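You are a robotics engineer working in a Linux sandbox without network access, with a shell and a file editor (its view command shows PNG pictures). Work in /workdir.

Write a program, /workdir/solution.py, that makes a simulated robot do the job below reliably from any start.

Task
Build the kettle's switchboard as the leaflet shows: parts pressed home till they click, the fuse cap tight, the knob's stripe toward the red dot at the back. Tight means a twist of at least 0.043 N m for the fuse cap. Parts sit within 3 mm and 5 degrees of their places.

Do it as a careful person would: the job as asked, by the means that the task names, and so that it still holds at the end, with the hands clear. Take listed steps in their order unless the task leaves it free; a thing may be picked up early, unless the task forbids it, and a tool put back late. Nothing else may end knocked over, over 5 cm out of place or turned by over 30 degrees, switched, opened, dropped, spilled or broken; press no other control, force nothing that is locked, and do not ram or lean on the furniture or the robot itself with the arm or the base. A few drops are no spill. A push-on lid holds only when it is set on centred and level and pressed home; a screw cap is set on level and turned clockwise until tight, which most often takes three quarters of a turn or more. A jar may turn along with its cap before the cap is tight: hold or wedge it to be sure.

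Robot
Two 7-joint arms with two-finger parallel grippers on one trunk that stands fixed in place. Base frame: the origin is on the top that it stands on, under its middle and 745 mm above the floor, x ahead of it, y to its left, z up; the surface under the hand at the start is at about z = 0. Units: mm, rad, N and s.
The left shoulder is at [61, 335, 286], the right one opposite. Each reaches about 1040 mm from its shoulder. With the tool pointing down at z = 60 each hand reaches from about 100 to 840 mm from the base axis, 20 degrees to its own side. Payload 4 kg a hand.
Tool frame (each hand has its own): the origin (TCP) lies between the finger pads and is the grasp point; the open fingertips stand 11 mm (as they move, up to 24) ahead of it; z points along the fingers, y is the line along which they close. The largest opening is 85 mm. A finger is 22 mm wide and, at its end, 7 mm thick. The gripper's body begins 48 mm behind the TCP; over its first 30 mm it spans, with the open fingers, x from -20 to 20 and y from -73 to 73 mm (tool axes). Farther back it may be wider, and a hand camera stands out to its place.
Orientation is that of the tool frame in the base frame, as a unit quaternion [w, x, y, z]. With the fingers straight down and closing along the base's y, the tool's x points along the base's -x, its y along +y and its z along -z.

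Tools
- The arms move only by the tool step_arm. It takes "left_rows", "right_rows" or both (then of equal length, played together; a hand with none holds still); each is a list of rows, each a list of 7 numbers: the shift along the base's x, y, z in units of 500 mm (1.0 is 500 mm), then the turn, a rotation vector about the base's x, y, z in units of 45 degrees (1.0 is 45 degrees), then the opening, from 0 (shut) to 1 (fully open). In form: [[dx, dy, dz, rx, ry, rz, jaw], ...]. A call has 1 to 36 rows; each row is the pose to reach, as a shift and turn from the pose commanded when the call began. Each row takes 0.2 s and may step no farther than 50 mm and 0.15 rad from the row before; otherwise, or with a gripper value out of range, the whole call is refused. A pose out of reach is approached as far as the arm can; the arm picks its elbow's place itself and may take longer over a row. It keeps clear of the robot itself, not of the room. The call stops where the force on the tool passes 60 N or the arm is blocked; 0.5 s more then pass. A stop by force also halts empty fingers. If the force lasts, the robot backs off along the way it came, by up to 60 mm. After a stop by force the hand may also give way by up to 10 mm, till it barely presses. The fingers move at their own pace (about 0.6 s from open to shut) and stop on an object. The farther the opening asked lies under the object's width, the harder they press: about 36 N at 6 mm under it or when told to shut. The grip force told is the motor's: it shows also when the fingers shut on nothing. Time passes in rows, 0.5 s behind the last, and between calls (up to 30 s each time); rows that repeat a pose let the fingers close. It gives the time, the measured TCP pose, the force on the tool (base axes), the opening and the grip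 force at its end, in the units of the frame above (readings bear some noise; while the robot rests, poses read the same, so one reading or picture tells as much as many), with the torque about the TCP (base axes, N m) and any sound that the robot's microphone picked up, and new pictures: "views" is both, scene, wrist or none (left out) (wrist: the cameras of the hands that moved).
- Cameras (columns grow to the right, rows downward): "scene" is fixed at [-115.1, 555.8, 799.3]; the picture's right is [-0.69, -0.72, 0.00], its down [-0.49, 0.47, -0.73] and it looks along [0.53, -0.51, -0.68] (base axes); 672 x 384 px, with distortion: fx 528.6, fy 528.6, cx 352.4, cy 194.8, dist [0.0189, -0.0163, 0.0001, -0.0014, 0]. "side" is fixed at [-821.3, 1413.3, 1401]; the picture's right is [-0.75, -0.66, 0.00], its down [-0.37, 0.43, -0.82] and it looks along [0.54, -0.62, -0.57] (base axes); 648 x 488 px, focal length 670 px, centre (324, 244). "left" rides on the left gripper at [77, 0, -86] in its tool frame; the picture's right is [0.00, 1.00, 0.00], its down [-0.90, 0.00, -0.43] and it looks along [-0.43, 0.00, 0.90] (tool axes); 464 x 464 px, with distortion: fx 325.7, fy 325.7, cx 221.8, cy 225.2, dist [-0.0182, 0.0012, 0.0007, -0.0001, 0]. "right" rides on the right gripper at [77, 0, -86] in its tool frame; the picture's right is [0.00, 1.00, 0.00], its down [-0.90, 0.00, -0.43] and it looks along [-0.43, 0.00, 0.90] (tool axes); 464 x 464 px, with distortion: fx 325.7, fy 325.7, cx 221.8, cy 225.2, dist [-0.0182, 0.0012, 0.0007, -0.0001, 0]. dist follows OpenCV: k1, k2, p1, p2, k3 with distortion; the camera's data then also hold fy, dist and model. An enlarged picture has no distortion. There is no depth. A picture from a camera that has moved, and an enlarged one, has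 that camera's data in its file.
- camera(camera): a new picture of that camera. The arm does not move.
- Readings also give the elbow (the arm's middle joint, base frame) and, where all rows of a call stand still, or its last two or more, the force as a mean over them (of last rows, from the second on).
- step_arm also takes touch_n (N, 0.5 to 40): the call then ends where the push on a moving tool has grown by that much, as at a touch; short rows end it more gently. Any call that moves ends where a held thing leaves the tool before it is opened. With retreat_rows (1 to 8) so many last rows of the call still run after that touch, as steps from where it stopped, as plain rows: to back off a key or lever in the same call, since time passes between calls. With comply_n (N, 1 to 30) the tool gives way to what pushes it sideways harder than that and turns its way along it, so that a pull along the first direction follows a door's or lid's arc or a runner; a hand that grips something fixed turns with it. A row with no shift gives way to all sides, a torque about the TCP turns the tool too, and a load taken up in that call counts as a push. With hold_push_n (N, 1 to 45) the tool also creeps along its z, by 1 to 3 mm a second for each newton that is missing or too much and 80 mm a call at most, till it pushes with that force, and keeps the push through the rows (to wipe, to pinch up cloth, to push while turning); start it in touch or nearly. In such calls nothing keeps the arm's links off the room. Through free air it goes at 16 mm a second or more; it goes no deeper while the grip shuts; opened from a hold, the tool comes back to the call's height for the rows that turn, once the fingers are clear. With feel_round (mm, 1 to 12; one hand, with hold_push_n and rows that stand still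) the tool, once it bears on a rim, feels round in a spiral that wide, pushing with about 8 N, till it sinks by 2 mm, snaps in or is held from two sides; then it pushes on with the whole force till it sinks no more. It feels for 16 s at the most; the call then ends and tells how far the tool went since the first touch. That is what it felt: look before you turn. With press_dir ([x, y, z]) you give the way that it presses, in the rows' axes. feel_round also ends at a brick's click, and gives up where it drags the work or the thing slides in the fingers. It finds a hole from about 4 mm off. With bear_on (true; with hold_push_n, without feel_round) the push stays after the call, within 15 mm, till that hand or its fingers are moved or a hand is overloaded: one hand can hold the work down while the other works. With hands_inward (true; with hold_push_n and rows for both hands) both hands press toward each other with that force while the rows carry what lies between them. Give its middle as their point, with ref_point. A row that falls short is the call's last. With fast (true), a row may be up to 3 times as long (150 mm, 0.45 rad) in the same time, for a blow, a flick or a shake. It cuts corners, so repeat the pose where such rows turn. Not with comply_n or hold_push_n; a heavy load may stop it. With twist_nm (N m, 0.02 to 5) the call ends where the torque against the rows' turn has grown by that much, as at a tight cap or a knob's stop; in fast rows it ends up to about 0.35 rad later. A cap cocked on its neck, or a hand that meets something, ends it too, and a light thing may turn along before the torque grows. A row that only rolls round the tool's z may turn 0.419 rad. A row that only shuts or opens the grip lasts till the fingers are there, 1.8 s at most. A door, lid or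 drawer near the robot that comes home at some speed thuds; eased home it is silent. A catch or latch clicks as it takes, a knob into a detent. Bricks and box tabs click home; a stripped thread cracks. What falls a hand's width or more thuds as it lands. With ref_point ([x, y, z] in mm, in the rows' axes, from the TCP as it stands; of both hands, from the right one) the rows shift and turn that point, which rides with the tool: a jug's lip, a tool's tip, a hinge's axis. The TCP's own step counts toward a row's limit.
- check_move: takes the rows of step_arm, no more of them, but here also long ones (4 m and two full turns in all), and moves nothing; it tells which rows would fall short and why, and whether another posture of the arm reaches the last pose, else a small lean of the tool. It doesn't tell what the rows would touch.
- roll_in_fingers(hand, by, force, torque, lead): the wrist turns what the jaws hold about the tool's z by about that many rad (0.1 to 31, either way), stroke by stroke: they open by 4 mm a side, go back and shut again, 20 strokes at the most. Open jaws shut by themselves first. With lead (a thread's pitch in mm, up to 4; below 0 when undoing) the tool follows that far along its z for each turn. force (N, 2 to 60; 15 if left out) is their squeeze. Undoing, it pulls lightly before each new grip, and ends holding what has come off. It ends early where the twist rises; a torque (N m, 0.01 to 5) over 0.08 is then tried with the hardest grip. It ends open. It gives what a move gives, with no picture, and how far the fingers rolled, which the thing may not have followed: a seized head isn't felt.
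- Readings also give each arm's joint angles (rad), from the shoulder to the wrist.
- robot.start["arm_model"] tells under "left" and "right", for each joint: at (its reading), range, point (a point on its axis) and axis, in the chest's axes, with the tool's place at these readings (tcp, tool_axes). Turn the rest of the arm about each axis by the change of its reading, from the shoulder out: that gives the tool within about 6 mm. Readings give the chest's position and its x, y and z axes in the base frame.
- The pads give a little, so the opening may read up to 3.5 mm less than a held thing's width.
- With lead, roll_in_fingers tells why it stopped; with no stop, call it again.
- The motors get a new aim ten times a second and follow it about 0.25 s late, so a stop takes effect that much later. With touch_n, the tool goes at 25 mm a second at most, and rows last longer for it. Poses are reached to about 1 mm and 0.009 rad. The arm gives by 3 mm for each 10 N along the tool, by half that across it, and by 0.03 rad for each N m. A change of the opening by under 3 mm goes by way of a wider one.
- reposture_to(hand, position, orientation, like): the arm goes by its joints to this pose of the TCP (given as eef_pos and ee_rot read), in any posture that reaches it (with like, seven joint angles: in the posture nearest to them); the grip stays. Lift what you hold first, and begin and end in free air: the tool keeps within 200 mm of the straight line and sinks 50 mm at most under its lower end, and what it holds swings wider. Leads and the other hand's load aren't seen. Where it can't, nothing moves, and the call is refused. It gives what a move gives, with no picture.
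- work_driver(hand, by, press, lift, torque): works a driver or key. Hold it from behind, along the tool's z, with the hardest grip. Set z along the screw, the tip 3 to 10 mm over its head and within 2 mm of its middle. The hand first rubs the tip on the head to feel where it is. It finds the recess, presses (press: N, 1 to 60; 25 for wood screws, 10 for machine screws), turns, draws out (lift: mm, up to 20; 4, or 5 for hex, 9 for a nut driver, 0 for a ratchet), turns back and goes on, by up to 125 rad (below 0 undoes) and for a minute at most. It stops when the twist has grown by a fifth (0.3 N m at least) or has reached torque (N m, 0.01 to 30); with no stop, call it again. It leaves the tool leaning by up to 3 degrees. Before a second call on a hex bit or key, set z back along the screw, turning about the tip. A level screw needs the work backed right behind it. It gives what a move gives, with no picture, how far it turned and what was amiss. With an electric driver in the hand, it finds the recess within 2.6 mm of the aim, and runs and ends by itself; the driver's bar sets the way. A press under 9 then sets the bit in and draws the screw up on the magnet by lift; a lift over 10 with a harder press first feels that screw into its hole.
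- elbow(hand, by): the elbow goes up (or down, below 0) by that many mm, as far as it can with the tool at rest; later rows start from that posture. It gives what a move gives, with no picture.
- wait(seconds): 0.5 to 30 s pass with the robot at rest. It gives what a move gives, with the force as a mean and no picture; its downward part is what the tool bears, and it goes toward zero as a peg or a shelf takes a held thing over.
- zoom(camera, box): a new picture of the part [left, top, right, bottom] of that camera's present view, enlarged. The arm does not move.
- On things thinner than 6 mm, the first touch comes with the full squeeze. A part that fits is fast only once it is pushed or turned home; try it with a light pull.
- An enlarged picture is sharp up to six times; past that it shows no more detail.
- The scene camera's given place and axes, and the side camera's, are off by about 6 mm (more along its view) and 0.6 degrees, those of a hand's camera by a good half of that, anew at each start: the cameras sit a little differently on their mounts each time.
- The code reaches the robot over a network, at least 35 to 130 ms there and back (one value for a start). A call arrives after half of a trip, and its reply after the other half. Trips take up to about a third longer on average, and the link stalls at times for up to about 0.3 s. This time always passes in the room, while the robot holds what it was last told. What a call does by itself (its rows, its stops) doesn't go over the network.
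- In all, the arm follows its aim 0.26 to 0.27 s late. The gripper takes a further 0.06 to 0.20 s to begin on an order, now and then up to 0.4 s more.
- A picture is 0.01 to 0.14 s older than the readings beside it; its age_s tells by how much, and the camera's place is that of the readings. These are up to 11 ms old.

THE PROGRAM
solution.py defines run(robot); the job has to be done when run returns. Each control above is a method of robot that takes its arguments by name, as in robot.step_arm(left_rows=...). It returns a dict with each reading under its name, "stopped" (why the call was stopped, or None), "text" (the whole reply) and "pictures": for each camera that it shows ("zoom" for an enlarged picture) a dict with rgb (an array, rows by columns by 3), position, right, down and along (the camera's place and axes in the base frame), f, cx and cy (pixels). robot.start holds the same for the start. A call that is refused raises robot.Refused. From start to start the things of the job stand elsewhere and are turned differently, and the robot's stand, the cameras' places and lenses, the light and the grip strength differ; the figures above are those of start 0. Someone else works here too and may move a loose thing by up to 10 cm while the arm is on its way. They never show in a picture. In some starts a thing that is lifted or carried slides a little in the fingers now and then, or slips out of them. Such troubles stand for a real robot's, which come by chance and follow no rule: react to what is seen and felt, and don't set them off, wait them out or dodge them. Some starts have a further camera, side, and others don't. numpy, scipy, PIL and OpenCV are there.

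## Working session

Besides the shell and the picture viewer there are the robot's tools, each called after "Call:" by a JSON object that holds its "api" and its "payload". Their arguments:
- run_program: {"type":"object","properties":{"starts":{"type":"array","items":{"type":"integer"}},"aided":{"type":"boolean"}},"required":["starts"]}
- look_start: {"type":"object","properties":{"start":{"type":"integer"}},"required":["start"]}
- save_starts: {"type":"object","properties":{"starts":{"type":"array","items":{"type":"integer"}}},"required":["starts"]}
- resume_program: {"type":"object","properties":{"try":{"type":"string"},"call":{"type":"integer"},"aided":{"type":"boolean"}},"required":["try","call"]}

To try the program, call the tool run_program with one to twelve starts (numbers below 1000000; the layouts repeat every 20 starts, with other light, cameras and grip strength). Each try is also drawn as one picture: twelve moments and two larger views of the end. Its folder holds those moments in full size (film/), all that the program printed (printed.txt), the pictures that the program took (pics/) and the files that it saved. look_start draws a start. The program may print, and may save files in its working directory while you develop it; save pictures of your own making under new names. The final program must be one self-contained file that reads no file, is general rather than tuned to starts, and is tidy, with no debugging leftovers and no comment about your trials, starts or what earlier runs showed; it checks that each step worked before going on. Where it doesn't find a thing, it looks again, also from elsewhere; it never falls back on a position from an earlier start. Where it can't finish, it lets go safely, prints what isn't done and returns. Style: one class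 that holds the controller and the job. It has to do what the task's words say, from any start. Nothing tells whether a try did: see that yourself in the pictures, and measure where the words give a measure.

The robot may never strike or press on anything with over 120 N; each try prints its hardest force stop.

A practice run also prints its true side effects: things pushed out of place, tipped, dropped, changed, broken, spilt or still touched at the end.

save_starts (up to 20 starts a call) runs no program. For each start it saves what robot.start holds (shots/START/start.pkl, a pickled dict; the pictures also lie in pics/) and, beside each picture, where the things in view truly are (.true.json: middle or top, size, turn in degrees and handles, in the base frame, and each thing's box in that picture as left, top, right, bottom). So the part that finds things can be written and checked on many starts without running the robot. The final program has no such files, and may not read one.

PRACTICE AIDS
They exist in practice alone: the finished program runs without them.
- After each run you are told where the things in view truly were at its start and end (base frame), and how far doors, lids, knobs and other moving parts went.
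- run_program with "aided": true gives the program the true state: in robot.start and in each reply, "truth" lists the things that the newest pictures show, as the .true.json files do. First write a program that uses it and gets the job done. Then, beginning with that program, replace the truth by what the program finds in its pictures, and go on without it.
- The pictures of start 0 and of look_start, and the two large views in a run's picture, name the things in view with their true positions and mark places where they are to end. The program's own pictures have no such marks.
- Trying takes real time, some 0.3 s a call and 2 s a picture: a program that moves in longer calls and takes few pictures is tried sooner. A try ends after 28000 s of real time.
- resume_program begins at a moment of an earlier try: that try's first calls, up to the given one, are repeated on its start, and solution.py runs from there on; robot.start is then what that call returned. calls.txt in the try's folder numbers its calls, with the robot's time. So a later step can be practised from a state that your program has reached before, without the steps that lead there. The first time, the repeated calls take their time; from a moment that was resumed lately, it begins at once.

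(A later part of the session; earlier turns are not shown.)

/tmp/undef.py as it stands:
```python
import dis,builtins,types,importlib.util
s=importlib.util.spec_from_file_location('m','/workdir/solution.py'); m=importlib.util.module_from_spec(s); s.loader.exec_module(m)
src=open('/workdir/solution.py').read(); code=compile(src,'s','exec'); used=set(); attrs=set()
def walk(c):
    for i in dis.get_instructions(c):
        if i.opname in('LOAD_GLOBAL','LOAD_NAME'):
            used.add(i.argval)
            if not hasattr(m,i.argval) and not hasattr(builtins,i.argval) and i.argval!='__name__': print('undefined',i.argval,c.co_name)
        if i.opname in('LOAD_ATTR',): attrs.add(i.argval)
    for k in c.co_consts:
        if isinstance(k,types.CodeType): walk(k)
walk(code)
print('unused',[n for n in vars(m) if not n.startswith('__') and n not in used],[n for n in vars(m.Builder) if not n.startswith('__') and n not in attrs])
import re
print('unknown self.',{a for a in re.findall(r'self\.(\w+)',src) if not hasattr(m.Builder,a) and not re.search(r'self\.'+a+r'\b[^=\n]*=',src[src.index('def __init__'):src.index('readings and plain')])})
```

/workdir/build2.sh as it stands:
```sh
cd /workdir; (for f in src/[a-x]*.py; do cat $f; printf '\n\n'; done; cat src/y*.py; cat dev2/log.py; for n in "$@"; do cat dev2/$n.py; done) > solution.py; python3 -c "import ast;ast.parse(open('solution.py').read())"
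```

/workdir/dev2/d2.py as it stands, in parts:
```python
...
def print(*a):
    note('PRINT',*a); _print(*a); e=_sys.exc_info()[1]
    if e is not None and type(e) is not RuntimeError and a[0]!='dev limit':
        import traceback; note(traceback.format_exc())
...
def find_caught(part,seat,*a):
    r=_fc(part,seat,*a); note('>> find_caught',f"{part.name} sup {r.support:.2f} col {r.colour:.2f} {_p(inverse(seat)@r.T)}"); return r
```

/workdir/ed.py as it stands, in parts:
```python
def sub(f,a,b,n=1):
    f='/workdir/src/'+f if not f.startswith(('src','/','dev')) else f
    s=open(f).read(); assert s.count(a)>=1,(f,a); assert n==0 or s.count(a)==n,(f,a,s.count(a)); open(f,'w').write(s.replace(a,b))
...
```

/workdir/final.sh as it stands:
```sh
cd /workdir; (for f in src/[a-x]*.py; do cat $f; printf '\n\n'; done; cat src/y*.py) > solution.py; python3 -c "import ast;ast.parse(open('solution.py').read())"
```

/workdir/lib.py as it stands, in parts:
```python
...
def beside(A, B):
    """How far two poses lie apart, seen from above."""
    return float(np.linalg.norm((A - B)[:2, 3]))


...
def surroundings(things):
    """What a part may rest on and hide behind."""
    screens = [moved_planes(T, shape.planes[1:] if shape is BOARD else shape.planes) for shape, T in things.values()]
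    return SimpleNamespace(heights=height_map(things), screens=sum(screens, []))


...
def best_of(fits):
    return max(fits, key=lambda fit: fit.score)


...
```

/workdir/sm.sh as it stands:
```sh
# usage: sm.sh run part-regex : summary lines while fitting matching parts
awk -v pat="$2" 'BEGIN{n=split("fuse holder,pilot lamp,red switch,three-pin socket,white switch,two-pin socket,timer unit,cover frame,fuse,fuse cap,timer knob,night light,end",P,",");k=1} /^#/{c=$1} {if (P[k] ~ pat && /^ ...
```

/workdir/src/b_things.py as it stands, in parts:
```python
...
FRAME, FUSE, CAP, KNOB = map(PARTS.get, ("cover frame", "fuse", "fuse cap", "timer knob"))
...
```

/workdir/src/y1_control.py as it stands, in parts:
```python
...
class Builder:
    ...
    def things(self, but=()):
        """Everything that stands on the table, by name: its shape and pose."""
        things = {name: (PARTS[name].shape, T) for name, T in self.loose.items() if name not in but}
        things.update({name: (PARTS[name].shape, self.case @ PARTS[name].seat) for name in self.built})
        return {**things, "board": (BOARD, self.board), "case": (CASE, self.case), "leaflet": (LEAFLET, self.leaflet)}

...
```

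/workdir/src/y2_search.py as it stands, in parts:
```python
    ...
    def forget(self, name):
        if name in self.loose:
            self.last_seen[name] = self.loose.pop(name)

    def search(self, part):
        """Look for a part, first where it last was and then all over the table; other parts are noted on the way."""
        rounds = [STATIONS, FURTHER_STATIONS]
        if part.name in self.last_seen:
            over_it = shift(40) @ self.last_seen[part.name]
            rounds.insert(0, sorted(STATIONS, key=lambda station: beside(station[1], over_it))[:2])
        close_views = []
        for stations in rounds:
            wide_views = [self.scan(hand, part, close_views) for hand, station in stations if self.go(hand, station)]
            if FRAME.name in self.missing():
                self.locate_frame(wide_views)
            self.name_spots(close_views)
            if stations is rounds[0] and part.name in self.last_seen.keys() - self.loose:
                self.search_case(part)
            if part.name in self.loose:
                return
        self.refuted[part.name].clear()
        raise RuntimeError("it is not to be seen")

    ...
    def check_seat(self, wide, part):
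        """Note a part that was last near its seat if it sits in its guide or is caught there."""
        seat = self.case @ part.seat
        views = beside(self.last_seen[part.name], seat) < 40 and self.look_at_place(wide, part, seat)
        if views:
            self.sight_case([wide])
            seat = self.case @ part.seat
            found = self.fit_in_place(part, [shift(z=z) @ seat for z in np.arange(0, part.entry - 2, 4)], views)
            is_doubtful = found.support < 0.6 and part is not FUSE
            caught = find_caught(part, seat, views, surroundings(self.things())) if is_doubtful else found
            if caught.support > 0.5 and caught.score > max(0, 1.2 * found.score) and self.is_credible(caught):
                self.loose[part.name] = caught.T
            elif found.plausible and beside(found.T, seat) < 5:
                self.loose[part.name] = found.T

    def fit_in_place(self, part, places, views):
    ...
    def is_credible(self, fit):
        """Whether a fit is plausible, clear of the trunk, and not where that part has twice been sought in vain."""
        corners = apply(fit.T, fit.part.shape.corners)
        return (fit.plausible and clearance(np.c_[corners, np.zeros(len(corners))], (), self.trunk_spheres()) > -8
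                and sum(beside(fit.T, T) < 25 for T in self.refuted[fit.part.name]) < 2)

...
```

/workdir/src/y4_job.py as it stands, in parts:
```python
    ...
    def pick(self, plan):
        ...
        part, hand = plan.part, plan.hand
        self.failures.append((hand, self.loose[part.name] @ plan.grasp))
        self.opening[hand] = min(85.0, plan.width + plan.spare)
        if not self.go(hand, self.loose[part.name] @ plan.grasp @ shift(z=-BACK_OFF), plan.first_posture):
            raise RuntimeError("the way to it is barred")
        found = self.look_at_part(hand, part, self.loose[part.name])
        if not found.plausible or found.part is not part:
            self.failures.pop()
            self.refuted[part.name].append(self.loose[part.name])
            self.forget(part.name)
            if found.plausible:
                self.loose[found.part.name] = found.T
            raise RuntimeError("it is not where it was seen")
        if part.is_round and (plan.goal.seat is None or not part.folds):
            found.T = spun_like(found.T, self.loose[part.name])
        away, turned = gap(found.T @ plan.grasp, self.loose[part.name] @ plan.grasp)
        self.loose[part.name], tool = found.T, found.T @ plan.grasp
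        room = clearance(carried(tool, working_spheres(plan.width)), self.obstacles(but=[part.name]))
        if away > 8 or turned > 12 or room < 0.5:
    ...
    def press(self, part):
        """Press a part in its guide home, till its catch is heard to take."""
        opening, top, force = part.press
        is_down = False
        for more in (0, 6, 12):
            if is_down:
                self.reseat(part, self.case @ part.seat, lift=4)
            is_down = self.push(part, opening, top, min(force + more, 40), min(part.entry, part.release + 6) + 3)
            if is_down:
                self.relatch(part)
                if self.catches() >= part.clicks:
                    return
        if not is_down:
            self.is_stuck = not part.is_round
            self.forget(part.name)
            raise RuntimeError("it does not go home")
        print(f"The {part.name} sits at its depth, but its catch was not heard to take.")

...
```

```bash
cd /workdir && sh sm.sh 042_start9 'white|frame' 170 | grep -v "search\|find_way" | head -70; grep "sight_case" runs/042_start9/log.txt | awk '{print $4,$5,$6,$7,$8}' | uniq | awk 'NR%4==0' | tr '\n' ';'
```

```text
#177 plan white switch right cost 0.65 w 40 spare 18 grasp [7.0,0.0,40.53] r[0.0,0.0,0.0] slant 0 seat [329.9,-121.6,49.0] tilt 0.0 yaw -90.1
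#181 look_at_part white switch sup 0.76 col 0.79 [163.5,114.9,9.0] tilt 0.0 yaw -16.3 moved [1.2 0.1]
#186 DROP white switch [331.6,-122.1,99.9] tilt 0.1 yaw -90.2
#189 PRINT Trouble with the white switch: it has left the fingers.
#193 fit_in_place white switch sup 0.38 col 0.24 [-0.4,-0.1,-0.0] tilt 0.0 yaw -0.1
#193 find_caught white switch sup 0.40 col 0.62 [6.4,0.1,10.7] tilt 38.0 yaw 6.7
#197 fit_in_place white switch sup 0.34 col 0.46 [-0.4,-0.7,4.0] tilt 0.0 yaw -0.7
#197 find_caught white switch sup 0.40 col 0.59 [7.5,-7.1,21.7] tilt 30.6 yaw 8.5
#201 find_on_case white switch sup 0.20 col 0.81 [327.3,-98.0,78.2] tilt 34.5 yaw -84.4
#209 fit_in_place white switch sup 0.28 col 0.30 [-0.3,0.4,0.0] tilt 0.0 yaw 0.2
#209 find_caught white switch sup 0.42 col 0.14 [2.7,-2.3,21.1] tilt 16.4 yaw -12.5
#227 fit_in_place white switch sup 0.38 col 0.22 [-0.5,-0.3,-0.0] tilt 0.0 yaw -0.3
#227 find_caught white switch sup 0.21 col 0.77 [-7.2,-10.1,25.5] tilt 28.7 yaw 6.4
#231 fit_in_place white switch sup 0.32 col 0.44 [-0.5,-0.2,4.0] tilt 0.0 yaw -0.1
#231 find_caught white switch sup 0.43 col 0.56 [6.6,-7.6,22.9] tilt 30.5 yaw 6.2
#243 fit_in_place white switch sup 0.39 col 0.14 [-0.9,-1.3,12.0] tilt 0.0 yaw 1.7
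#243 find_caught white switch sup 0.39 col 0.62 [1.2,8.9,5.6] tilt 18.6 yaw 6.7
#248 fit_in_place white switch sup 0.29 col 0.40 [-0.2,0.2,4.0] tilt 0.0 yaw 5.0
#248 find_caught white switch sup 0.37 col 0.63 [2.8,-4.3,14.3] tilt 28.3 yaw -3.1
#268 fit_in_place white switch sup 0.35 col 0.21 [-0.4,-0.8,4.0] tilt 0.0 yaw 2.2
#268 find_caught white switch sup 0.30 col 0.70 [2.3,-0.1,23.4] tilt 45.5 yaw 8.8
#271 fit_in_place white switch sup 0.29 col 0.33 [-0.2,0.6,4.0] tilt 0.0 yaw 5.1
#271 find_caught white switch sup 0.43 col 0.52 [4.0,-3.3,16.2] tilt 25.0 yaw -0.2
#277 fit_in_place white switch sup 0.20 col 0.44 [1.5,-1.8,16.0] tilt 0.0 yaw 5.2
#277 find_caught white switch sup 0.23 col 0.76 [-9.8,-4.6,19.3] tilt 15.1 yaw -6.7
#280 plan white switch right cost 0.71 w 40 spare 18 grasp [7.0,0.0,40.53] r[0.0,0.0,0.0] slant 15 seat [330.3,-122.0,49.0] tilt 0.0 yaw -90.0
#284 look_at_part white switch sup 0.51 col 0.18 [306.4,-132.1,59.0] tilt 0.0 yaw -179.0 moved [ 5.4 15.8]
#284 PRINT Trouble with the white switch: it is not where it was seen.
#288 fit_in_place white switch sup 0.38 col 0.19 [-0.2,-0.5,-0.0] tilt 0.0 yaw -0.0
#288 find_caught white switch sup 0.29 col 0.58 [1.8,-0.3,27.5] tilt 36.9 yaw 9.8
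#292 fit_in_place white switch sup 0.33 col 0.44 [-0.4,-0.5,4.0] tilt 0.0 yaw -0.7
#292 find_caught white switch sup 0.42 col 0.60 [5.6,-7.7,22.3] tilt 32.7 yaw 5.9
#296 find_on_case white switch sup 0.23 col 0.78 [327.5,-92.5,77.3] tilt 25.8 yaw -82.8
#304 fit_in_place white switch sup 0.28 col 0.30 [0.1,0.1,0.0] tilt 0.0 yaw 0.2
#304 find_caught white switch sup 0.47 col 0.11 [1.6,1.5,23.9] tilt 4.7 yaw -2.8
#321 fit_in_place white switch sup 0.39 col 0.17 [0.3,-0.4,4.0] tilt 0.0 yaw 0.2
#321 find_caught white switch sup 0.39 col 0.51 [5.6,0.4,29.1] tilt 68.0 yaw 37.2
#327 fit_in_place white switch sup 0.32 col 0.48 [0.0,-0.1,8.0] tilt 0.0 yaw 0.3
#327 find_caught white switch sup 0.41 col 0.62 [9.1,-7.0,24.3] tilt 29.9 yaw 6.5
#340 fit_in_place white switch sup 0.39 col 0.15 [-0.3,-1.5,8.0] tilt 0.0 yaw 0.1
#340 find_caught white switch sup 0.29 col 0.53 [7.4,-6.2,35.2] tilt 58.4 yaw 6.8
#344 fit_in_place white switch sup 0.29 col 0.37 [-0.2,0.6,4.0] tilt 0.0 yaw 5.3
#344 find_caught white switch sup 0.44 col 0.53 [2.8,-4.2,18.7] tilt 24.0 yaw -0.6
#363 fit_in_place white switch sup 0.36 col 0.21 [-0.2,-0.8,4.0] tilt 0.0 yaw 2.2
#363 find_caught white switch sup 0.38 col 0.64 [2.0,1.2,4.7] tilt 33.7 yaw 5.6
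#367 fit_in_place white switch sup 0.28 col 0.31 [0.4,-0.3,8.0] tilt 0.0 yaw -0.0
#367 find_caught white switch sup 0.39 col 0.54 [1.5,-4.9,20.1] tilt 23.7 yaw -3.0
#370 fit_in_place white switch sup 0.21 col 0.44 [1.5,-1.7,16.0] tilt 0.0 yaw 5.5
#370 find_caught white switch sup 0.36 col 0.61 [3.1,-3.5,17.3] tilt 28.6 yaw 4.2
#373 PRINT Trouble with the white switch: it is not to be seen.
#376 fit_in_place white switch sup 0.38 col 0.20 [-0.1,-0.7,-0.0] tilt 0.0 yaw -0.1
#376 find_caught white switch sup 0.32 col 0.76 [-11.6,-5.0,16.2] tilt 22.8 yaw 4.4
#381 fit_in_place white switch sup 0.30 col 0.48 [0.2,-0.2,12.0] tilt 0.0 yaw 0.4
#381 find_caught white switch sup 0.44 col 0.58 [5.3,-7.5,25.4] tilt 29.3 yaw 5.2
#385 find_on_case white switch sup 0.47 col 0.79 [328.7,-128.5,73.8] tilt 85.6 yaw 66.8
#392 fit_in_place white switch sup 0.28 col 0.30 [-0.1,0.2,0.0] tilt 0.0 yaw 0.5
#392 find_caught white switch sup 0.47 col 0.79 [-0.6,-1.0,3.0] tilt 37.9 yaw 1.1
#407 fit_in_place white switch sup 0.38 col 0.19 [-0.4,-0.9,-0.0] tilt 0.0 yaw -0.2
#407 find_caught white switch sup 0.36 col 0.50 [4.3,0.1,26.9] tilt 40.7 yaw 14.5
#412 fit_in_place white switch sup 0.32 col 0.49 [0.1,0.0,8.0] tilt 0.0 yaw 0.2
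#412 find_caught white switch sup 0.42 col 0.61 [-1.1,-7.8,24.4] tilt 31.6 yaw 2.9
#425 fit_in_place white switch sup 0.37 col 0.12 [-0.9,-1.2,12.0] tilt 0.0 yaw 1.7
#425 find_caught white switch sup 0.27 col 0.68 [10.7,-2.8,32.3] tilt 56.8 yaw 4.8
#430 fit_in_place white switch sup 0.28 col 0.37 [-0.3,-1.1,12.0] tilt 0.0 yaw 2.5
#430 find_caught white switch sup 0.39 col 0.59 [0.6,-6.7,22.7] tilt 24.9 yaw -3.3
#452 fit_in_place white switch sup 0.36 col 0.13 [-0.4,0.0,12.0] tilt 0.0 yaw 0.4
#452 find_caught white switch sup 0.42 col 0.56 [9.0,1.5,14.9] tilt 58.9 yaw -7.5
#455 fit_in_place white switch sup 0.29 col 0.31 [0.4,-0.3,8.0] tilt 0.0 yaw -0.1
#455 find_caught white switch sup 0.40 col 0.49 [2.5,-5.1,21.9] tilt 24.6 yaw -0.1
#460 fit_in_place white switch sup 0.29 col 0.34 [0.4,0.1,4.0] tilt 0.0 yaw 2.6
[ 330.16 -109.5 59. ];[ 329.91 -109.92 59. ];[ 329.95 -109.96 59. ];[ 329.48 -109.93 59. ];[ 331.03 -110.23 59. ];[ 329.81 -110.07 59. ];[ 329.77 -109.71 59. ];[ 330.71 -110.27 59. ];[ 330.59 -109.88 59. ];[ 330.24 -109.63 59. ];[ 329.95 -110.03 59. ];[ 330.36 -109.7 59. ];[ 330.11 -109.85 59. ];[ 330.04 -110.12 59. ];[ 329.94 -110.03 59. ];[ 329.88 -110.52 59. ];[ 331.12 -110.4 59. ];[ 330.3 -110.11 59. ];[ 330.15 -110.21 59. ];[ 330.17 -110.4 59. ];[ 355.27 -113.74 59. ];[ 355.23 -114.25 59. ];[ 354.81 -113.97 59. ];[ 354.65 -113.91 59. ];[ 355.34 -113.81 59. ];
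```

```bash
cd /workdir && sh sm.sh 042_start9 'white' 170 | grep -v "search\|find_way\|fit_in_place\|find_caught" | tail -n +8 | head -30; sh sm.sh 042_start9 'frame' 170 | grep -v "search" | head -40
```

```text
#284 PRINT Trouble with the white switch: it is not where it was seen.
#296 find_on_case white switch sup 0.23 col 0.78 [327.5,-92.5,77.3] tilt 25.8 yaw -82.8
#373 PRINT Trouble with the white switch: it is not to be seen.
#385 find_on_case white switch sup 0.47 col 0.79 [328.7,-128.5,73.8] tilt 85.6 yaw 66.8
#463 plan white switch right cost 0.69 w 40 spare 18 grasp [7.0,0.0,40.53] r[0.0,0.0,0.0] slant 17 seat [330.2,-121.7,49.0] tilt 0.0 yaw -90.0
#467 look_at_part white switch sup 0.39 col 0.16 [306.0,-132.5,59.0] tilt 0.0 yaw -171.6 moved [ 7.  17.5]
#467 PRINT Trouble with the white switch: it is not where it was seen.
#480 find_on_case white switch sup 0.19 col 0.78 [327.1,-87.4,77.1] tilt 20.6 yaw -84.2
#561 PRINT Trouble with the white switch: it is not to be seen.
#572 find_on_case white switch sup 0.21 col 0.83 [339.6,-90.1,74.7] tilt 15.4 yaw -87.4
#651 plan white switch left cost 2.55 w 40 spare 18 grasp [-4.93,0.0,43.89] r[0.0,-15.0,0.0] slant 65 seat [330.2,-122.3,49.0] tilt 0.0 yaw 90.0
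#657 look_at_part white switch sup 0.37 col 0.74 [319.3,-131.0,77.7] tilt 80.5 yaw 130.2 moved [10.3  4.9]
#657 plan white switch left cost 3.70 w 40 spare 18 grasp [-13.64,0.0,33.38] r[-90.0,0.0,155.9] slant 25 rest [200.0,92.0,9.6] tilt 0.0 yaw -135.0
#661 look_at_part white switch sup 0.51 col 0.71 [318.8,-129.9,74.1] tilt 78.7 yaw 168.6 moved [ 3.8 11.2]
#668 sight_held [30.2,-0.02,-38.71] r[97.3,-0.0,-151.4] sure False at [195.5,90.7,33.2] tilt 5.5 yaw -134.9
#672 plan white switch left cost 0.62 w 40 spare 18 grasp [7.0,-0.0,40.53] r[0.0,0.0,180.0] slant 0 seat [330.3,-121.8,49.0] tilt 0.0 yaw -90.0
#674 look_at_part white switch sup 0.75 col 0.69 [200.9,92.4,9.0] tilt 0.0 yaw -134.6 moved [1.6 0.7]
#680 sight_held [7.41,0.31,-40.5] r[-0.1,-0.0,180.0] sure True at [331.9,-123.3,102.7] tilt 0.5 yaw -90.2
#684 sight_held [7.48,0.01,-40.51] r[-0.1,-0.0,180.0] sure True at [330.2,-122.5,62.6] tilt 0.3 yaw -90.2
#696 inspect white switch -0.2 ['snap']
#696 fit ========== white switch done
#813 plan cover frame right cost 0.62 w 60 spare 18 grasp [-40.0,0.0,17.9] r[0.0,0.0,0.0] slant 0 seat [330.2,-110.4,62.0] tilt 0.0 yaw -90.0
#815 look_at_part cover frame sup 0.61 col 0.89 [204.9,-110.4,19.0] tilt 0.0 yaw -89.9 moved [1.5 0.1]
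#820 DROP cover frame [204.4,-108.6,79.1] tilt 0.3 yaw -89.9
#823 PRINT Trouble with the cover frame: it has left the fingers.
#839 plan cover frame left cost 0.64 w 60 spare 18 grasp [40.0,-0.0,17.9] r[0.0,0.0,180.0] slant 0 seat [330.2,-110.4,62.0] tilt 0.0 yaw -90.0
#839 find_way right swings 1 [223.0,-160.0,344.0] tilt 179.7 yaw 0.5 -> [290.0,-540.0,320.0] tilt 180.0 yaw -0.0
#842 look_at_part cover frame sup 0.54 col 0.87 [204.5,-106.9,19.0] tilt 0.0 yaw -89.9 moved [1.3 0. ]
#847 PRINT Trouble with the cover frame: it has left the fingers.
#866 plan cover frame left cost 0.92 w 60 spare 18 grasp [-40.0,0.0,17.9] r[0.0,0.0,0.0] slant 0 seat [330.2,-110.4,62.0] tilt 0.0 yaw -90.0
#870 look_at_part cover frame sup 0.59 col 0.84 [204.5,-108.9,19.0] tilt 0.0 yaw -89.8 moved [0.7 0.1]
#876 sight_held [45.02,0.19,-25.87] r[0.0,1.2,0.0] sure False at [330.4,-115.5,91.1] tilt 1.0 yaw -90.2
#876 sight_case False [ 330.17 -110.4    59.  ] -90.04
#883 PRINT Trouble with the cover frame: the case was not where it had been.
#883 find_way left swings 1 [396.6,120.0,319.5] tilt 155.2 yaw -0.3 -> [290.0,540.0,320.0] tilt 180.0 yaw -0.0
#898 plan cover frame right cost 2.13 w 60 spare 18 grasp [-40.0,0.0,17.9] r[0.0,0.0,0.0] slant 0 seat [355.1,-113.9,62.0] tilt 0.0 yaw -81.4
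#900 look_at_part cover frame sup 0.61 col 0.89 [203.3,-108.0,19.0] tilt 0.0 yaw -91.2 moved [1.  0.1]
#906 sight_held [40.74,-0.4,-17.36] r[0.0,-0.1,-0.3] sure True at [355.4,-115.6,101.2] tilt 0.2 yaw -81.7
#912 sight_held [40.81,-0.45,-17.42] r[0.0,-0.1,-0.3] sure True at [355.2,-112.7,74.2] tilt 0.3 yaw -81.8
#923 fit_in_place cover frame sup 0.66 col 0.76 [0.3,0.5,0.0] tilt 0.0 yaw 0.2
#923 inspect cover frame 0.2 ['snap']
#923 fit ========== cover frame done
```

```bash
cd /workdir && cat runs/04[012]_*/log.txt runs/03[5-8]_*/log.txt | grep -B1 ">> inspect" | grep fit_in_place | sed 's/>> fit_in_place //' | sed -E 's/ sup ([0-9.]+) col ([-0-9.]+).*/|\1|\2/' | python3 -c "
import sys,collections,numpy as np
d=collections.defaultdict(list)
for l in sys.stdin:
    n,s,c=l.strip().split('|'); d[n].append((float(s),float(c)))
for n,v in d.items():
    v=np.array(v); print(n,len(v),np.percentile(v[:,0],[0,10,50,100]).round(2),np.percentile(v[:,1],[0,50]).round(2))
"
```

```text
fuse holder 15 [0.72 0.76 0.78 0.85] [0.66 0.81]
pilot lamp 15 [0.75 0.76 0.79 0.85] [0.43 0.6 ]
red switch 15 [0.57 0.6  0.65 0.74] [0.35 0.44]
three-pin socket 14 [0.82 0.83 0.86 0.93] [0.45 0.72]
white switch 13 [0.57 0.62 0.65 0.71] [0.54 0.69]
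two-pin socket 13 [0.67 0.69 0.8  0.9 ] [0.61 0.74]
timer unit 19 [0.8  0.82 0.87 0.93] [0.69 0.75]
cover frame 12 [0.55 0.61 0.68 0.82] [0.69 0.78]
fuse 12 [0.56 0.67 0.78 0.84] [0.35 0.35]
fuse cap 12 [0.63 0.63 0.67 0.74] [0.74 0.85]
timer knob 54 [0.78 0.79 0.82 0.9 ] [0.85 0.91]
night light 12 [0.7  0.73 0.78 0.82] [0.64 0.82]
```

```bash
cd /workdir && sh lg.sh 042_start9 839 880 150 | cut -c1-150 | grep -v "^>>"; cat > /tmp/e4.py <<'E'
from ed import *
sub('y2_search.py','''            is_doubtful = found.support < 0.6 and part is not FUSE
            caught = find_caught(part, seat, views, surroundings(self.things())) if is_doubtful else found
            if caught.support > 0.5 and caught.score > max(0, 1.2 * found.score) and self.is_credible(caught):
                self.loose[part.name] = caught.T
            elif found.plausible and beside(found.T, seat) < 5:
                self.loose[part.name] = found.T
''','''            if found.support < 0.55 and part is not FUSE:
                found = best_of([found, find_caught(part, seat, views, surroundings(self.things()))])
            if found.support > 0.54 and self.is_credible(found):
                self.loose[part.name] = found.T
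''')
sub('y4_job.py','''            self.is_stuck = not part.is_round
            self.forget(part.name)
''','''            self.is_stuck = not part.is_round
            self.refute(part)
''')
sub('y4_job.py','''            self.refuted[part.name].append(self.loose[part.name])
            self.forget(part.name)
''','''            self.refute(part)
''')
sub('y3_plan.py','''        self.refuted[part.name].append(self.loose[part.name])
        self.forget(part.name)
''','''        self.refute(part)
''')
sub('y2_search.py','''    def search(self, part):''','''    def refute(self, part):
        """Forget a part, and note that it was not to be had where it seemed to be."""
        self.refuted[part.name].append(self.loose[part.name])
        self.forget(part.name)

    def search(self, part):''')
E
sh py.sh /tmp/e4.py
```

```text
#840 t=1124.7 cpu=3.6 repo right 0 swing<travel  p=[289.8,-540.6,320.2] F=[0.0,-0.1,-0.2] w=84.7 
#841 t=1129.6 left 17 _dropping<steer  p=[205.1,-147.9,80.8] F=[1.0,0.4,-0.6] w=78.5  e=[0.2,0.2,-1.1]
#843 t=1131.9 left 2 _dropping<pick  p=[205.1,-147.3,63.4] F=[0.3,-0.4,-0.1] w=78.5  e=[0.5,-0.4,-0.5]
#844 t=1134.8 left 12 _dropping<feel_way T6 p=[203.6,-146.3,37.3] F=[-1.1,0.8,0.2] w=78.5  e=[-1.0,0.6,0.4]
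#845 t=1136.6 left 1 _dropping<grip  p=[203.8,-146.7,37.7] F=[0.8,0.3,0.7] w=59.9  e=[-0.5,0.0,0.7]
#846 t=1138.0 left 4 _dropping<pick  p=[204.0,-146.4,68.5] F=[0.7,0.2,0.1] w=59.9  e=[-0.3,0.3,1.5]
#847 t=1139.1 left 6 _dropping<steer  p=[205.0,-149.0,109.3] F=[0.8,-0.9,3.1] w=0.0 stopped in row 3 (left hand): the held thing left the tool; the co
PRINT Trouble with the cover frame: it has left the fingers.
#848 t=1140.5 left 4 _dropping<back_off  p=[202.3,-147.3,152.2] F=[-0.5,0.3,0.4] w=0.0  e=[-2.3,1.4,-2.1]
#849 t=1144.6 left 16 _dropping<steer  p=[289.3,540.1,316.9] F=[0.1,1.1,-0.6] w=0.0  e=[-0.7,0.1,-3.1]
#850 t=1147.9 right 9 _dropping<steer  p=[222.8,-160.2,343.2] F=[0.6,0.1,0.1] w=84.7  e=[-0.2,-0.2,-0.8]
#861 t=1150.4 right 4 _dropping<steer  p=[395.8,-161.2,319.2] F=[0.0,-0.8,0.1] w=84.7  e=[-0.8,-1.2,-0.3]
#867 t=1157.0 cpu=3.0 right 9 _dropping<steer  p=[291.3,-538.7,319.6] F=[0.0,-0.6,-0.1] w=84.7  e=[1.3,1.3,-0.4]
#868 t=1161.9 left 14 _dropping<steer  p=[234.2,5.9,109.1] F=[0.7,0.0,0.3] w=77.9  e=[-2.1,0.8,-1.7]
#869 t=1162.9 left 2 _dropping<steer  p=[203.3,-69.1,77.2] F=[1.4,-0.4,0.6] w=77.9  e=[-1.8,-0.5,-4.7]
#871 t=1164.9 left 2 _dropping<pick  p=[203.7,-69.5,61.0] F=[-0.5,0.5,0.2] w=77.9  e=[-0.6,-0.6,-2.9]
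#872 t=1167.9 left 12 _dropping<feel_way T6 p=[203.5,-67.6,34.5] F=[-0.6,0.1,0.6] w=77.9  e=[-0.8,1.3,-2.4]
#873 t=1169.6 left 1 _dropping<grip  p=[203.7,-67.9,35.2] F=[-0.3,-0.1,1.9] w=60.0  e=[-0.4,0.7,-1.1]
#874 t=1171.0 left 4 _dropping<pick  p=[202.9,-67.6,64.5] F=[-0.1,-1.5,-1.7] w=60.0  e=[-1.2,1.0,-1.8]
#875 t=1173.0 left 6 _dropping<steer  p=[330.3,-70.4,116.8] F=[-0.1,-0.1,-0.6] w=60.2  e=[0.1,-1.0,-0.4]
#877 t=1175.0 cpu=1.0 left 2 _dropping<lay_aside  p=[329.7,-69.3,129.7] F=[0.4,0.4,0.4] w=60.2  e=[-0.5,0.3,-0.3]
#878 t=1176.9 left 6 _dropping<steer  p=[205.4,-65.1,72.3] F=[-0.5,0.9,-0.7] w=60.2  e=[0.1,-1.0,-1.6]
#879 t=1180.5 left 19 _dropping<feel_way T4 p=[204.7,-63.7,45.4] F=[0.1,1.0,0.9] w=60.0 stopped in row 15 (left hand): the force on the tool changed b
#880 t=1181.7 left 1 _dropping<grip  p=[205.0,-63.4,45.3] F=[-0.9,0.3,-0.1] w=67.4  e=[-0.3,0.7,-0.0]
```

```bash
cd /workdir && sh final.sh && python3 /tmp/undef.py; awk 'length>120{print FILENAME": "FNR}' src/*.py; sh build2.sh d2 drop
```

```text
unused ['run'] []
unknown self. set()
```

Call:
{"api": "run_program", "payload": {"starts": [13,1,10,15,18], "aided": true}}

```text
start 13: the program ran to its end; ended at 1258 s after 881 calls; force stops 0; side effects: none; picture: runs/043_start13/film.png
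truly, at the start (base frame, mm): fuse middle [385.0, 350.0, 27.0], turned -90.0 degrees; fuse holder middle [92.0, 117.0, 19.0], turned 125.0 degrees; pilot lamp middle [150.0, -172.0, 26.0], turned -18.0 degrees; red switch middle [370.0, -143.0, 26.0], turned 158.0 degrees; three-pin socket middle [512.0, 257.0, 16.0], turned 139.0 degrees; white switch middle [159.0, 252.0, 26.0], turned 58.0 degrees; two-pin socket middle [310.0, 404.0, 25.0], turned -2.0 degrees; timer unit middle [347.0, -225.0, 30.0], turned 81.0 degrees; cover frame middle [205.0, 40.0, 24.0], turned -90.0 degrees; fuse cap middle [368.0, 397.0, 20.0], turned -13.0 degrees; timer knob middle [300.0, -164.0, 18.0], turned 8.0 degrees; night light middle [212.0, -114.0, 34.0], turned 175.0 degrees; leaflet middle [563.0, -33.0, 133.0], turned -89.0 degrees; switchboard case middle [330.0, 40.0, 34.0], turned -90.0 degrees; green work board middle [290.0, 40.0, 14.0], turned -90.0 degrees
truly, at the end (base frame, mm): fuse middle [310.0, 184.0, 12.0], turned -90.0 degrees; fuse holder middle [331.0, 141.0, 58.0], turned 90.0 degrees; pilot lamp middle [330.0, 118.0, 56.0], turned -90.0 degrees; red switch middle [331.0, 96.0, 56.0], turned 90.0 degrees; three-pin socket middle [330.0, 62.0, 55.0], turned -90.0 degrees; white switch middle [331.0, 28.0, 56.0], turned 90.0 degrees; two-pin socket middle [330.0, -5.0, 55.0], turned -90.0 degrees; timer unit middle [330.0, -50.0, 60.0], turned -90.0 degrees; cover frame middle [330.0, 40.0, 64.0], turned -90.0 degrees; fuse cap middle [368.0, 397.0, 20.0], turned -12.0 degrees; timer knob middle [300.0, -164.0, 18.0], turned 8.0 degrees; night light middle [212.0, -114.0, 34.0], turned 175.0 degrees; leaflet middle [563.0, -33.0, 133.0], turned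 -89.0 degrees; switchboard case middle [330.0, 40.0, 34.0], turned -90.0 degrees; green work board middle [290.0, 40.0, 14.0], turned -90.0 degrees
Trouble with the two-pin socket: it has left the fingers.
Trouble with the cover frame: it has left the fingers.
Trouble with the fuse: it has left the fingers.
Trouble with the fuse: it does not go home.
Trouble with the fuse: the fingers did not close on it as they should.
Trouble with the fuse: no hand can get at it.
Trouble with the fuse: no hand can get at it.
Trouble with the fuse: it is not to be seen.
Trouble with the fuse: no hand can get at it.
Trouble with the fuse: no hand can get at it.
Trouble with the fuse: no hand can get at it.
Trouble with the fuse: it is not to be seen.
Trouble with the fuse: it is not to be seen.
Trouble with the fuse: the way to it is barred.
dev limit

start 1: the program ran to its end; ended at 1224 s after 667 calls; force stops 0; side effects: none; picture: runs/043_start1/film.png
truly, at the start (base frame, mm): fuse middle [435.0, 300.0, 27.0], turned -90.0 degrees; fuse holder middle [409.0, 221.0, 28.0], turned 47.0 degrees; pilot lamp middle [403.0, -190.0, 26.0], turned 104.0 degrees; red switch middle [281.0, -251.0, 26.0], turned -62.0 degrees; three-pin socket middle [355.0, 354.0, 25.0], turned 90.0 degrees; white switch middle [213.0, 225.0, 26.0], turned 146.0 degrees; two-pin socket middle [172.0, 28.0, 20.0], turned 81.0 degrees; timer unit middle [131.0, -258.0, 21.0], turned -10.0 degrees; cover frame middle [255.0, -10.0, 24.0], turned -90.0 degrees; fuse cap middle [335.0, 245.0, 20.0], turned -158.0 degrees; timer knob middle [299.0, -323.0, 18.0], turned -99.0 degrees; night light middle [383.0, -303.0, 34.0], turned -100.0 degrees; leaflet middle [610.0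, -110.0, 133.0], turned -90.0 degrees; switchboard case middle [380.0, -10.0, 34.0], turned -90.0 degrees; green work board middle [340.0, -10.0, 14.0], turned -90.0 degrees
truly, at the end (base frame, mm): fuse middle [380.0, 91.0, 70.0], turned 124.0 degrees; fuse holder middle [380.0, 91.0, 58.0], turned 90.0 degrees; pilot lamp middle [380.0, 69.0, 56.0], turned 90.0 degrees; red switch middle [380.0, 46.0, 56.0], turned -90.0 degrees; three-pin socket middle [380.0, 12.0, 55.0], turned -90.0 degrees; white switch middle [381.0, -21.0, 56.0], turned 90.0 degrees; two-pin socket middle [380.0, -55.0, 55.0], turned 90.0 degrees; timer unit middle [380.0, -99.0, 60.0], turned -90.0 degrees; cover frame middle [380.0, -10.0, 64.0], turned -90.0 degrees; fuse cap middle [380.0, 91.0, 81.0], turned -168.0 degrees; timer knob middle [380.0, -99.0, 79.0], turned -90.0 degrees; night light middle [380.0, -54.0, 79.0], turned -90.0 degrees
Trouble with the red switch: it has left the fingers.
Trouble with the cover frame: it has left the fingers.
Trouble with the fuse: it has left the fingers.
Trouble with the fuse: the fingers did not close on it as they should.
Trouble with the fuse: the fingers did not close on it as they should.
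Trouble with the fuse cap: it has left the fingers.
Trouble with the fuse cap: it is not where it was seen.
Trouble with the night light: it has left the fingers.
The switchboard is built.

start 10: the program ran to its end; ended at 1037 s after 631 calls; force stops 0; side effects: none; picture: runs/043_start10/film.png
truly, at the start (base frame, mm): fuse middle [385.0, 250.0, 27.0], turned -90.0 degrees; fuse holder middle [512.0, 69.0, 19.0], turned 79.0 degrees; pilot lamp middle [113.0, 3.0, 17.0], turned 161.0 degrees; red switch middle [363.0, -241.0, 26.0], turned -117.0 degrees; three-pin socket middle [50.0, 208.0, 16.0], turned -37.0 degrees; white switch middle [223.0, 179.0, 26.0], turned -14.0 degrees; two-pin socket middle [414.0, 321.0, 22.0], turned -54.0 degrees; timer unit middle [120.0, -108.0, 26.0], turned -46.0 degrees; cover frame middle [205.0, -60.0, 24.0], turned -90.0 degrees; fuse cap middle [309.0, 276.0, 20.0], turned -84.0 degrees; timer knob middle [350.0, -323.0, 18.0], turned 37.0 degrees; night light middle [466.0, -505.0, 23.0], turned 128.0 degrees; switchboard case middle [330.0, -60.0, 34.0], turned -90.0 degrees; leaflet middle [558.0, -167.0, 133.0], turned -88.0 degrees; green work board middle [290.0, -60.0, 14.0], turned -90.0 degrees
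truly, at the end (base frame, mm): fuse middle [330.0, 41.0, 70.0], turned -100.0 degrees; fuse holder middle [331.0, 41.0, 58.0], turned 90.0 degrees; pilot lamp middle [330.0, 18.0, 56.0], turned 90.0 degrees; red switch middle [331.0, -4.0, 56.0], turned -90.0 degrees; three-pin socket middle [330.0, -38.0, 55.0], turned -90.0 degrees; white switch middle [330.0, -71.0, 56.0], turned -90.0 degrees; two-pin socket middle [330.0, -105.0, 55.0], turned 90.0 degrees; timer unit middle [330.0, -150.0, 60.0], turned -90.0 degrees; cover frame middle [330.0, -60.0, 64.0], turned -90.0 degrees; fuse cap middle [331.0, 41.0, 81.0], turned -98.0 degrees; timer knob middle [330.0, -150.0, 79.0], turned -90.0 degrees; night light middle [330.0, -105.0, 79.0], turned -90.0 degrees
Trouble with the white switch: it is not where it was seen.
Trouble with the two-pin socket: it has left the fingers.
Trouble with the cover frame: it has left the fingers.
Trouble with the fuse: it has left the fingers.
Trouble with the timer knob: it has left the fingers.
Trouble with the night light: it has left the fingers.
Trouble with the night light: the fingers met something.
The switchboard is built.

start 15: the program ran to its end; ended at 1197 s after 692 calls; force stops 0; side effects: none; picture: runs/043_start15/film.png
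truly, at the start (base frame, mm): fuse middle [435.0, 300.0, 27.0], turned -90.0 degrees; fuse holder middle [145.0, 56.0, 11.0], turned -5.0 degrees; pilot lamp middle [58.0, -84.0, 17.0], turned -114.0 degrees; red switch middle [372.0, -248.0, 26.0], turned -54.0 degrees; three-pin socket middle [234.0, 331.0, 25.0], turned 109.0 degrees; white switch middle [227.0, 188.0, 26.0], turned -132.0 degrees; two-pin socket middle [191.0, 256.0, 25.0], turned 35.0 degrees; timer unit middle [365.0, -312.0, 30.0], turned 97.0 degrees; cover frame middle [255.0, -10.0, 24.0], turned -90.0 degrees; fuse cap middle [313.0, 306.0, 20.0], turned -172.0 degrees; timer knob middle [415.0, -392.0, 13.0], turned -79.0 degrees; night light middle [475.0, -228.0, 34.0], turned -30.0 degrees; switchboard case middle [380.0, -10.0, 34.0], turned -90.0 degrees; green work board middle [340.0, -10.0, 14.0], turned -90.0 degrees; leaflet middle [610.0, -110.0, 133.0], turned -90.0 degrees
truly, at the end (base frame, mm): fuse middle [380.0, 91.0, 70.0], turned -23.0 degrees; fuse holder middle [381.0, 91.0, 58.0], turned 90.0 degrees; pilot lamp middle [380.0, 68.0, 56.0], turned -91.0 degrees; red switch middle [381.0, 46.0, 56.0], turned -90.0 degrees; three-pin socket middle [380.0, 12.0, 55.0], turned -90.0 degrees; white switch middle [380.0, -21.0, 56.0], turned -90.0 degrees; two-pin socket middle [380.0, -55.0, 55.0], turned 90.0 degrees; timer unit middle [380.0, -100.0, 60.0], turned -90.0 degrees; cover frame middle [380.0, -10.0, 64.0], turned -90.0 degrees; fuse cap middle [381.0, 91.0, 81.0], turned 170.0 degrees; timer knob middle [380.0, -100.0, 79.0], turned -90.0 degrees; night light middle [380.0, -55.0, 79.0], turned -90.0 degrees
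Trouble with the two-pin socket: it has left the fingers.
Trouble with the cover frame: it has left the fingers.
Trouble with the fuse: it has left the fingers.
Trouble with the fuse: the fingers did not close on it as they should.
Trouble with the fuse cap: it has left the fingers.
Trouble with the fuse cap: it is not where it was seen.
Trouble with the fuse cap: it is not where it was seen.
Trouble with the night light: it has left the fingers.
The switchboard is built.

start 18: the program ran to its end; ended at 1008 s after 610 calls; force stops 0; side effects: none; picture: runs/043_start18/film.png
truly, at the start (base frame, mm): fuse middle [385.0, 250.0, 27.0], turned -90.0 degrees; fuse holder middle [106.0, 11.0, 19.0], turned -35.0 degrees; pilot lamp middle [234.0, -376.0, 26.0], turned 85.0 degrees; red switch middle [288.0, -286.0, 26.0], turned -69.0 degrees; three-pin socket middle [191.0, 267.0, 25.0], turned -15.0 degrees; white switch middle [164.0, 197.0, 26.0], turned 0.0 degrees; two-pin socket middle [469.0, 233.0, 16.0], turned -115.0 degrees; timer unit middle [353.0, -497.0, 21.0], turned -54.0 degrees; cover frame middle [205.0, -60.0, 24.0], turned -90.0 degrees; fuse cap middle [333.0, 259.0, 20.0], turned -136.0 degrees; timer knob middle [341.0, -372.0, 18.0], turned 72.0 degrees; night light middle [447.0, -419.0, 25.0], turned -113.0 degrees; leaflet middle [560.0, -160.0, 133.0], turned -90.0 degrees; switchboard case middle [330.0, -60.0, 34.0], turned -90.0 degrees; green work board middle [290.0, -60.0, 14.0], turned -90.0 degrees
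truly, at the end (base frame, mm): fuse middle [304.0, 153.0, 12.0], turned 123.0 degrees; fuse holder middle [331.0, 41.0, 58.0], turned -90.0 degrees; pilot lamp middle [331.0, 18.0, 56.0], turned 90.0 degrees; red switch middle [331.0, -4.0, 56.0], turned -90.0 degrees; three-pin socket middle [330.0, -38.0, 55.0], turned -90.0 degrees; white switch middle [331.0, -72.0, 56.0], turned -91.0 degrees; two-pin socket middle [330.0, -105.0, 55.0], turned 90.0 degrees; timer unit middle [330.0, -150.0, 60.0], turned -90.0 degrees; cover frame middle [330.0, -60.0, 64.0], turned -90.0 degrees; fuse cap middle [333.0, 259.0, 20.0], turned -136.0 degrees; timer knob middle [341.0, -372.0, 18.0], turned 71.0 degrees; night light middle [447.0, -419.0, 25.0], turned -113.0 degrees; switchboard case middle [330.0, -60.0, 34.0], turned -90.0 degrees; green work board middle [290.0, -60.0, 14.0], turned -90.0 degrees; leaflet middle [560.0, -160.0, 133.0], turned -90.0 degrees
Trouble with the red switch: the fingers did not close on it as they should.
Trouble with the two-pin socket: it has left the fingers.
Trouble with the cover frame: it has left the fingers.
Trouble with the fuse: it has left the fingers.
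Trouble with the fuse: the fingers did not close on it as they should.
Trouble with the fuse: the fingers did not close on it as they should.
Trouble with the fuse: the fingers did not close on it as they should.
Trouble with the fuse: the fingers did not close on it as they should.
Trouble with the fuse: it is not where it was seen.
Trouble with the fuse: the fingers did not close on it as they should.
Trouble with the fuse: the fingers did not close on it as they should.
Trouble with the fuse: the fingers did not close on it as they should.
Trouble with the fuse: the fingers did not close on it as they should.
Trouble with the fuse: the fingers did not close on it as they should.
dev limit
```

```bash
cd /workdir && sh sm.sh 043_start18 '^fuse$' 200 | grep -v "search\|find_way" | head -70
```

```text
#401 plan fuse left cost 0.90 w 6 spare 18 grasp [0.0,0.0,46.32] r[-0.0,-0.0,-120.0] slant 0 seat [331.9,40.5,58.3] tilt 0.0 yaw -120.6
#403 fit_in_place fuse sup 0.72 col 0.35 [0.2,-2.4,-0.0] tilt 0.0 yaw 0.1
#403 look_at_part fuse sup 0.72 col 0.35 [384.4,249.9,9.0] tilt 0.0 yaw -90.3 moved [2.5 0. ]
#408 DROP fuse [342.1,83.1,86.8] tilt 0.1 yaw -114.5
#411 PRINT Trouble with the fuse: it has left the fingers.
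#415 fit_in_place fuse sup 0.09 col 0.35 [-2.7,-0.7,-0.0] tilt 0.0 yaw -0.0
#416 fit_in_place fuse sup 0.19 col 0.35 [-1.6,0.8,20.0] tilt 0.0 yaw 0.0
#422 fit_in_place fuse sup 0.39 col 0.35 [-0.6,-0.5,4.0] tilt 0.0 yaw -0.0
#423 plan fuse right cost 4.99 w 6 spare 18 grasp [21.56,-8.9,17.5] r[17.6,88.7,-17.6] slant 34 rest [193.3,87.8,12.6] tilt 90.0 yaw -22.4
#427 look_at_part fuse sup 0.84 col 0.35 [335.0,75.2,31.1] tilt 122.1 yaw 38.6 moved [0.8 1.5]
#431 PRINT Trouble with the fuse: the fingers did not close on it as they should.
#437 fit_in_place fuse sup 0.07 col 0.35 [-2.4,-0.6,-0.0] tilt 0.0 yaw -0.0
#438 fit_in_place fuse sup 0.15 col 0.35 [0.3,0.6,16.0] tilt 0.0 yaw -0.0
#444 fit_in_place fuse sup 0.42 col 0.35 [0.2,0.0,-0.0] tilt 0.0 yaw 0.0
#446 plan fuse left cost 9.01 w 6 spare 18 grasp [22.37,-6.57,17.5] r[118.5,-17.0,118.5] slant 30 rest [311.4,172.4,12.6] tilt 90.0 yaw 118.6
#448 look_at_part fuse sup 0.81 col 0.35 [338.4,102.6,11.0] tilt 58.5 yaw 104.7 moved [2.5 1.9]
#454 sight_held [-16.6,0.52,-23.69] r[-118.6,18.8,-119.7] sure False at [311.7,171.3,47.1] tilt 89.6 yaw 115.7
#458 plan fuse left cost 5.47 w 6 spare 18 grasp [22.47,-6.56,40.91] r[6.4,44.7,-15.4] slant 45 seat [329.5,40.7,58.3] tilt 0.0 yaw 59.5
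#461 look_at_part fuse sup 0.68 col 0.35 [312.5,173.4,11.0] tilt 87.4 yaw 110.1 moved [1.5 2.8]
#465 PRINT Trouble with the fuse: the fingers did not close on it as they should.
#470 fit_in_place fuse sup 0.08 col 0.35 [-2.7,-0.5,-0.0] tilt 0.0 yaw -0.0
#476 plan fuse left cost 3.14 w 6 spare 18 grasp [15.29,-1.78,44.17] r[44.9,-2.6,167.6] slant 42 seat [329.5,40.7,58.3] tilt 0.0 yaw 179.5
#480 look_at_part fuse sup 0.66 col 0.35 [315.3,166.4,12.0] tilt 73.4 yaw 58.7 moved [3.2 2. ]
#484 PRINT Trouble with the fuse: the fingers did not close on it as they should.
#491 fit_in_place fuse sup 0.08 col 0.35 [-2.8,-0.7,-0.0] tilt 0.0 yaw -0.0
#499 plan fuse left cost 2.31 w 6 spare 18 grasp [7.54,-2.25,46.85] r[21.3,-3.1,162.1] slant 51 seat [329.5,40.7,58.3] tilt 0.0 yaw -60.5
#502 look_at_part fuse sup 0.64 col 0.35 [290.1,150.3,12.6] tilt 62.7 yaw -120.9 moved [1.4 5. ]
#506 PRINT Trouble with the fuse: the fingers did not close on it as they should.
#511 fit_in_place fuse sup 0.08 col 0.35 [-2.9,-0.8,-0.0] tilt 0.0 yaw -0.0
#518 plan fuse right cost 8.72 w 6 spare 18 grasp [23.18,2.55,17.5] r[-4.9,89.9,4.9] slant 21 rest [237.9,218.6,12.6] tilt 90.0 yaw -173.7
#522 look_at_part fuse sup 0.54 col 0.35 [289.4,149.7,22.1] tilt 110.5 yaw 60.5 moved [3.5 3.8]
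#522 PRINT Trouble with the fuse: it is not where it was seen.
#527 fit_in_place fuse sup 0.08 col 0.35 [-2.3,-0.5,-0.0] tilt 0.0 yaw -0.0
#533 plan fuse right cost 8.65 w 6 spare 18 grasp [22.43,6.39,17.5] r[-118.8,-16.6,-118.8] slant 17 rest [231.2,252.8,12.6] tilt 90.0 yaw 15.9
#536 look_at_part fuse sup 0.68 col 0.35 [317.8,167.8,23.0] tilt 99.8 yaw -94.3 moved [2.8 7.5]
#540 PRINT Trouble with the fuse: the fingers did not close on it as they should.
#545 fit_in_place fuse sup 0.11 col 0.35 [-2.5,-0.6,-0.0] tilt 0.0 yaw -0.0
#549 plan fuse right cost 8.88 w 6 spare 18 grasp [22.34,6.69,17.5] r[-13.1,89.3,13.1] slant 17 rest [227.7,220.6,12.6] tilt 90.0 yaw 151.7
#553 look_at_part fuse sup 0.60 col 0.35 [314.9,165.6,22.4] tilt 103.9 yaw -104.7 moved [3.  4.9]
#557 PRINT Trouble with the fuse: the fingers did not close on it as they should.
#563 fit_in_place fuse sup 0.08 col 0.35 [-2.5,-0.6,-0.0] tilt 0.0 yaw -0.0
#569 plan fuse left cost 8.78 w 6 spare 18 grasp [23.15,-2.8,17.5] r[5.4,89.9,-5.4] slant 16 rest [309.8,174.8,12.6] tilt 90.0 yaw 128.1
#571 look_at_part fuse sup 0.56 col 0.35 [317.5,162.6,22.8] tilt 103.9 yaw 173.0 moved [2.9 5. ]
#575 PRINT Trouble with the fuse: the fingers did not close on it as they should.
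#580 fit_in_place fuse sup 0.08 col 0.35 [-2.7,-0.5,-0.0] tilt 0.0 yaw -0.0
#585 plan fuse left cost 4.66 w 6 spare 18 grasp [21.1,2.85,38.79] r[-3.0,44.9,7.3] slant 41 seat [329.5,40.7,58.3] tilt 0.0 yaw 29.5
#587 look_at_part fuse sup 0.69 col 0.35 [296.0,147.2,15.2] tilt 88.3 yaw 135.4 moved [4.  2.6]
#591 PRINT Trouble with the fuse: the fingers did not close on it as they should.
#596 fit_in_place fuse sup 0.07 col 0.35 [-2.5,-0.3,-0.0] tilt 0.0 yaw -0.0
#603 plan fuse left cost 9.05 w 6 spare 18 grasp [22.48,6.2,17.5] r[-119.0,-16.1,-119.0] slant 17 rest [312.9,168.7,12.6] tilt 90.0 yaw -74.6
#605 look_at_part fuse sup 0.70 col 0.35 [320.0,161.8,22.6] tilt 100.6 yaw -95.2 moved [2.  6.5]
#609 PRINT Trouble with the fuse: the fingers did not close on it as they should.
#610 PRINT dev limit
```

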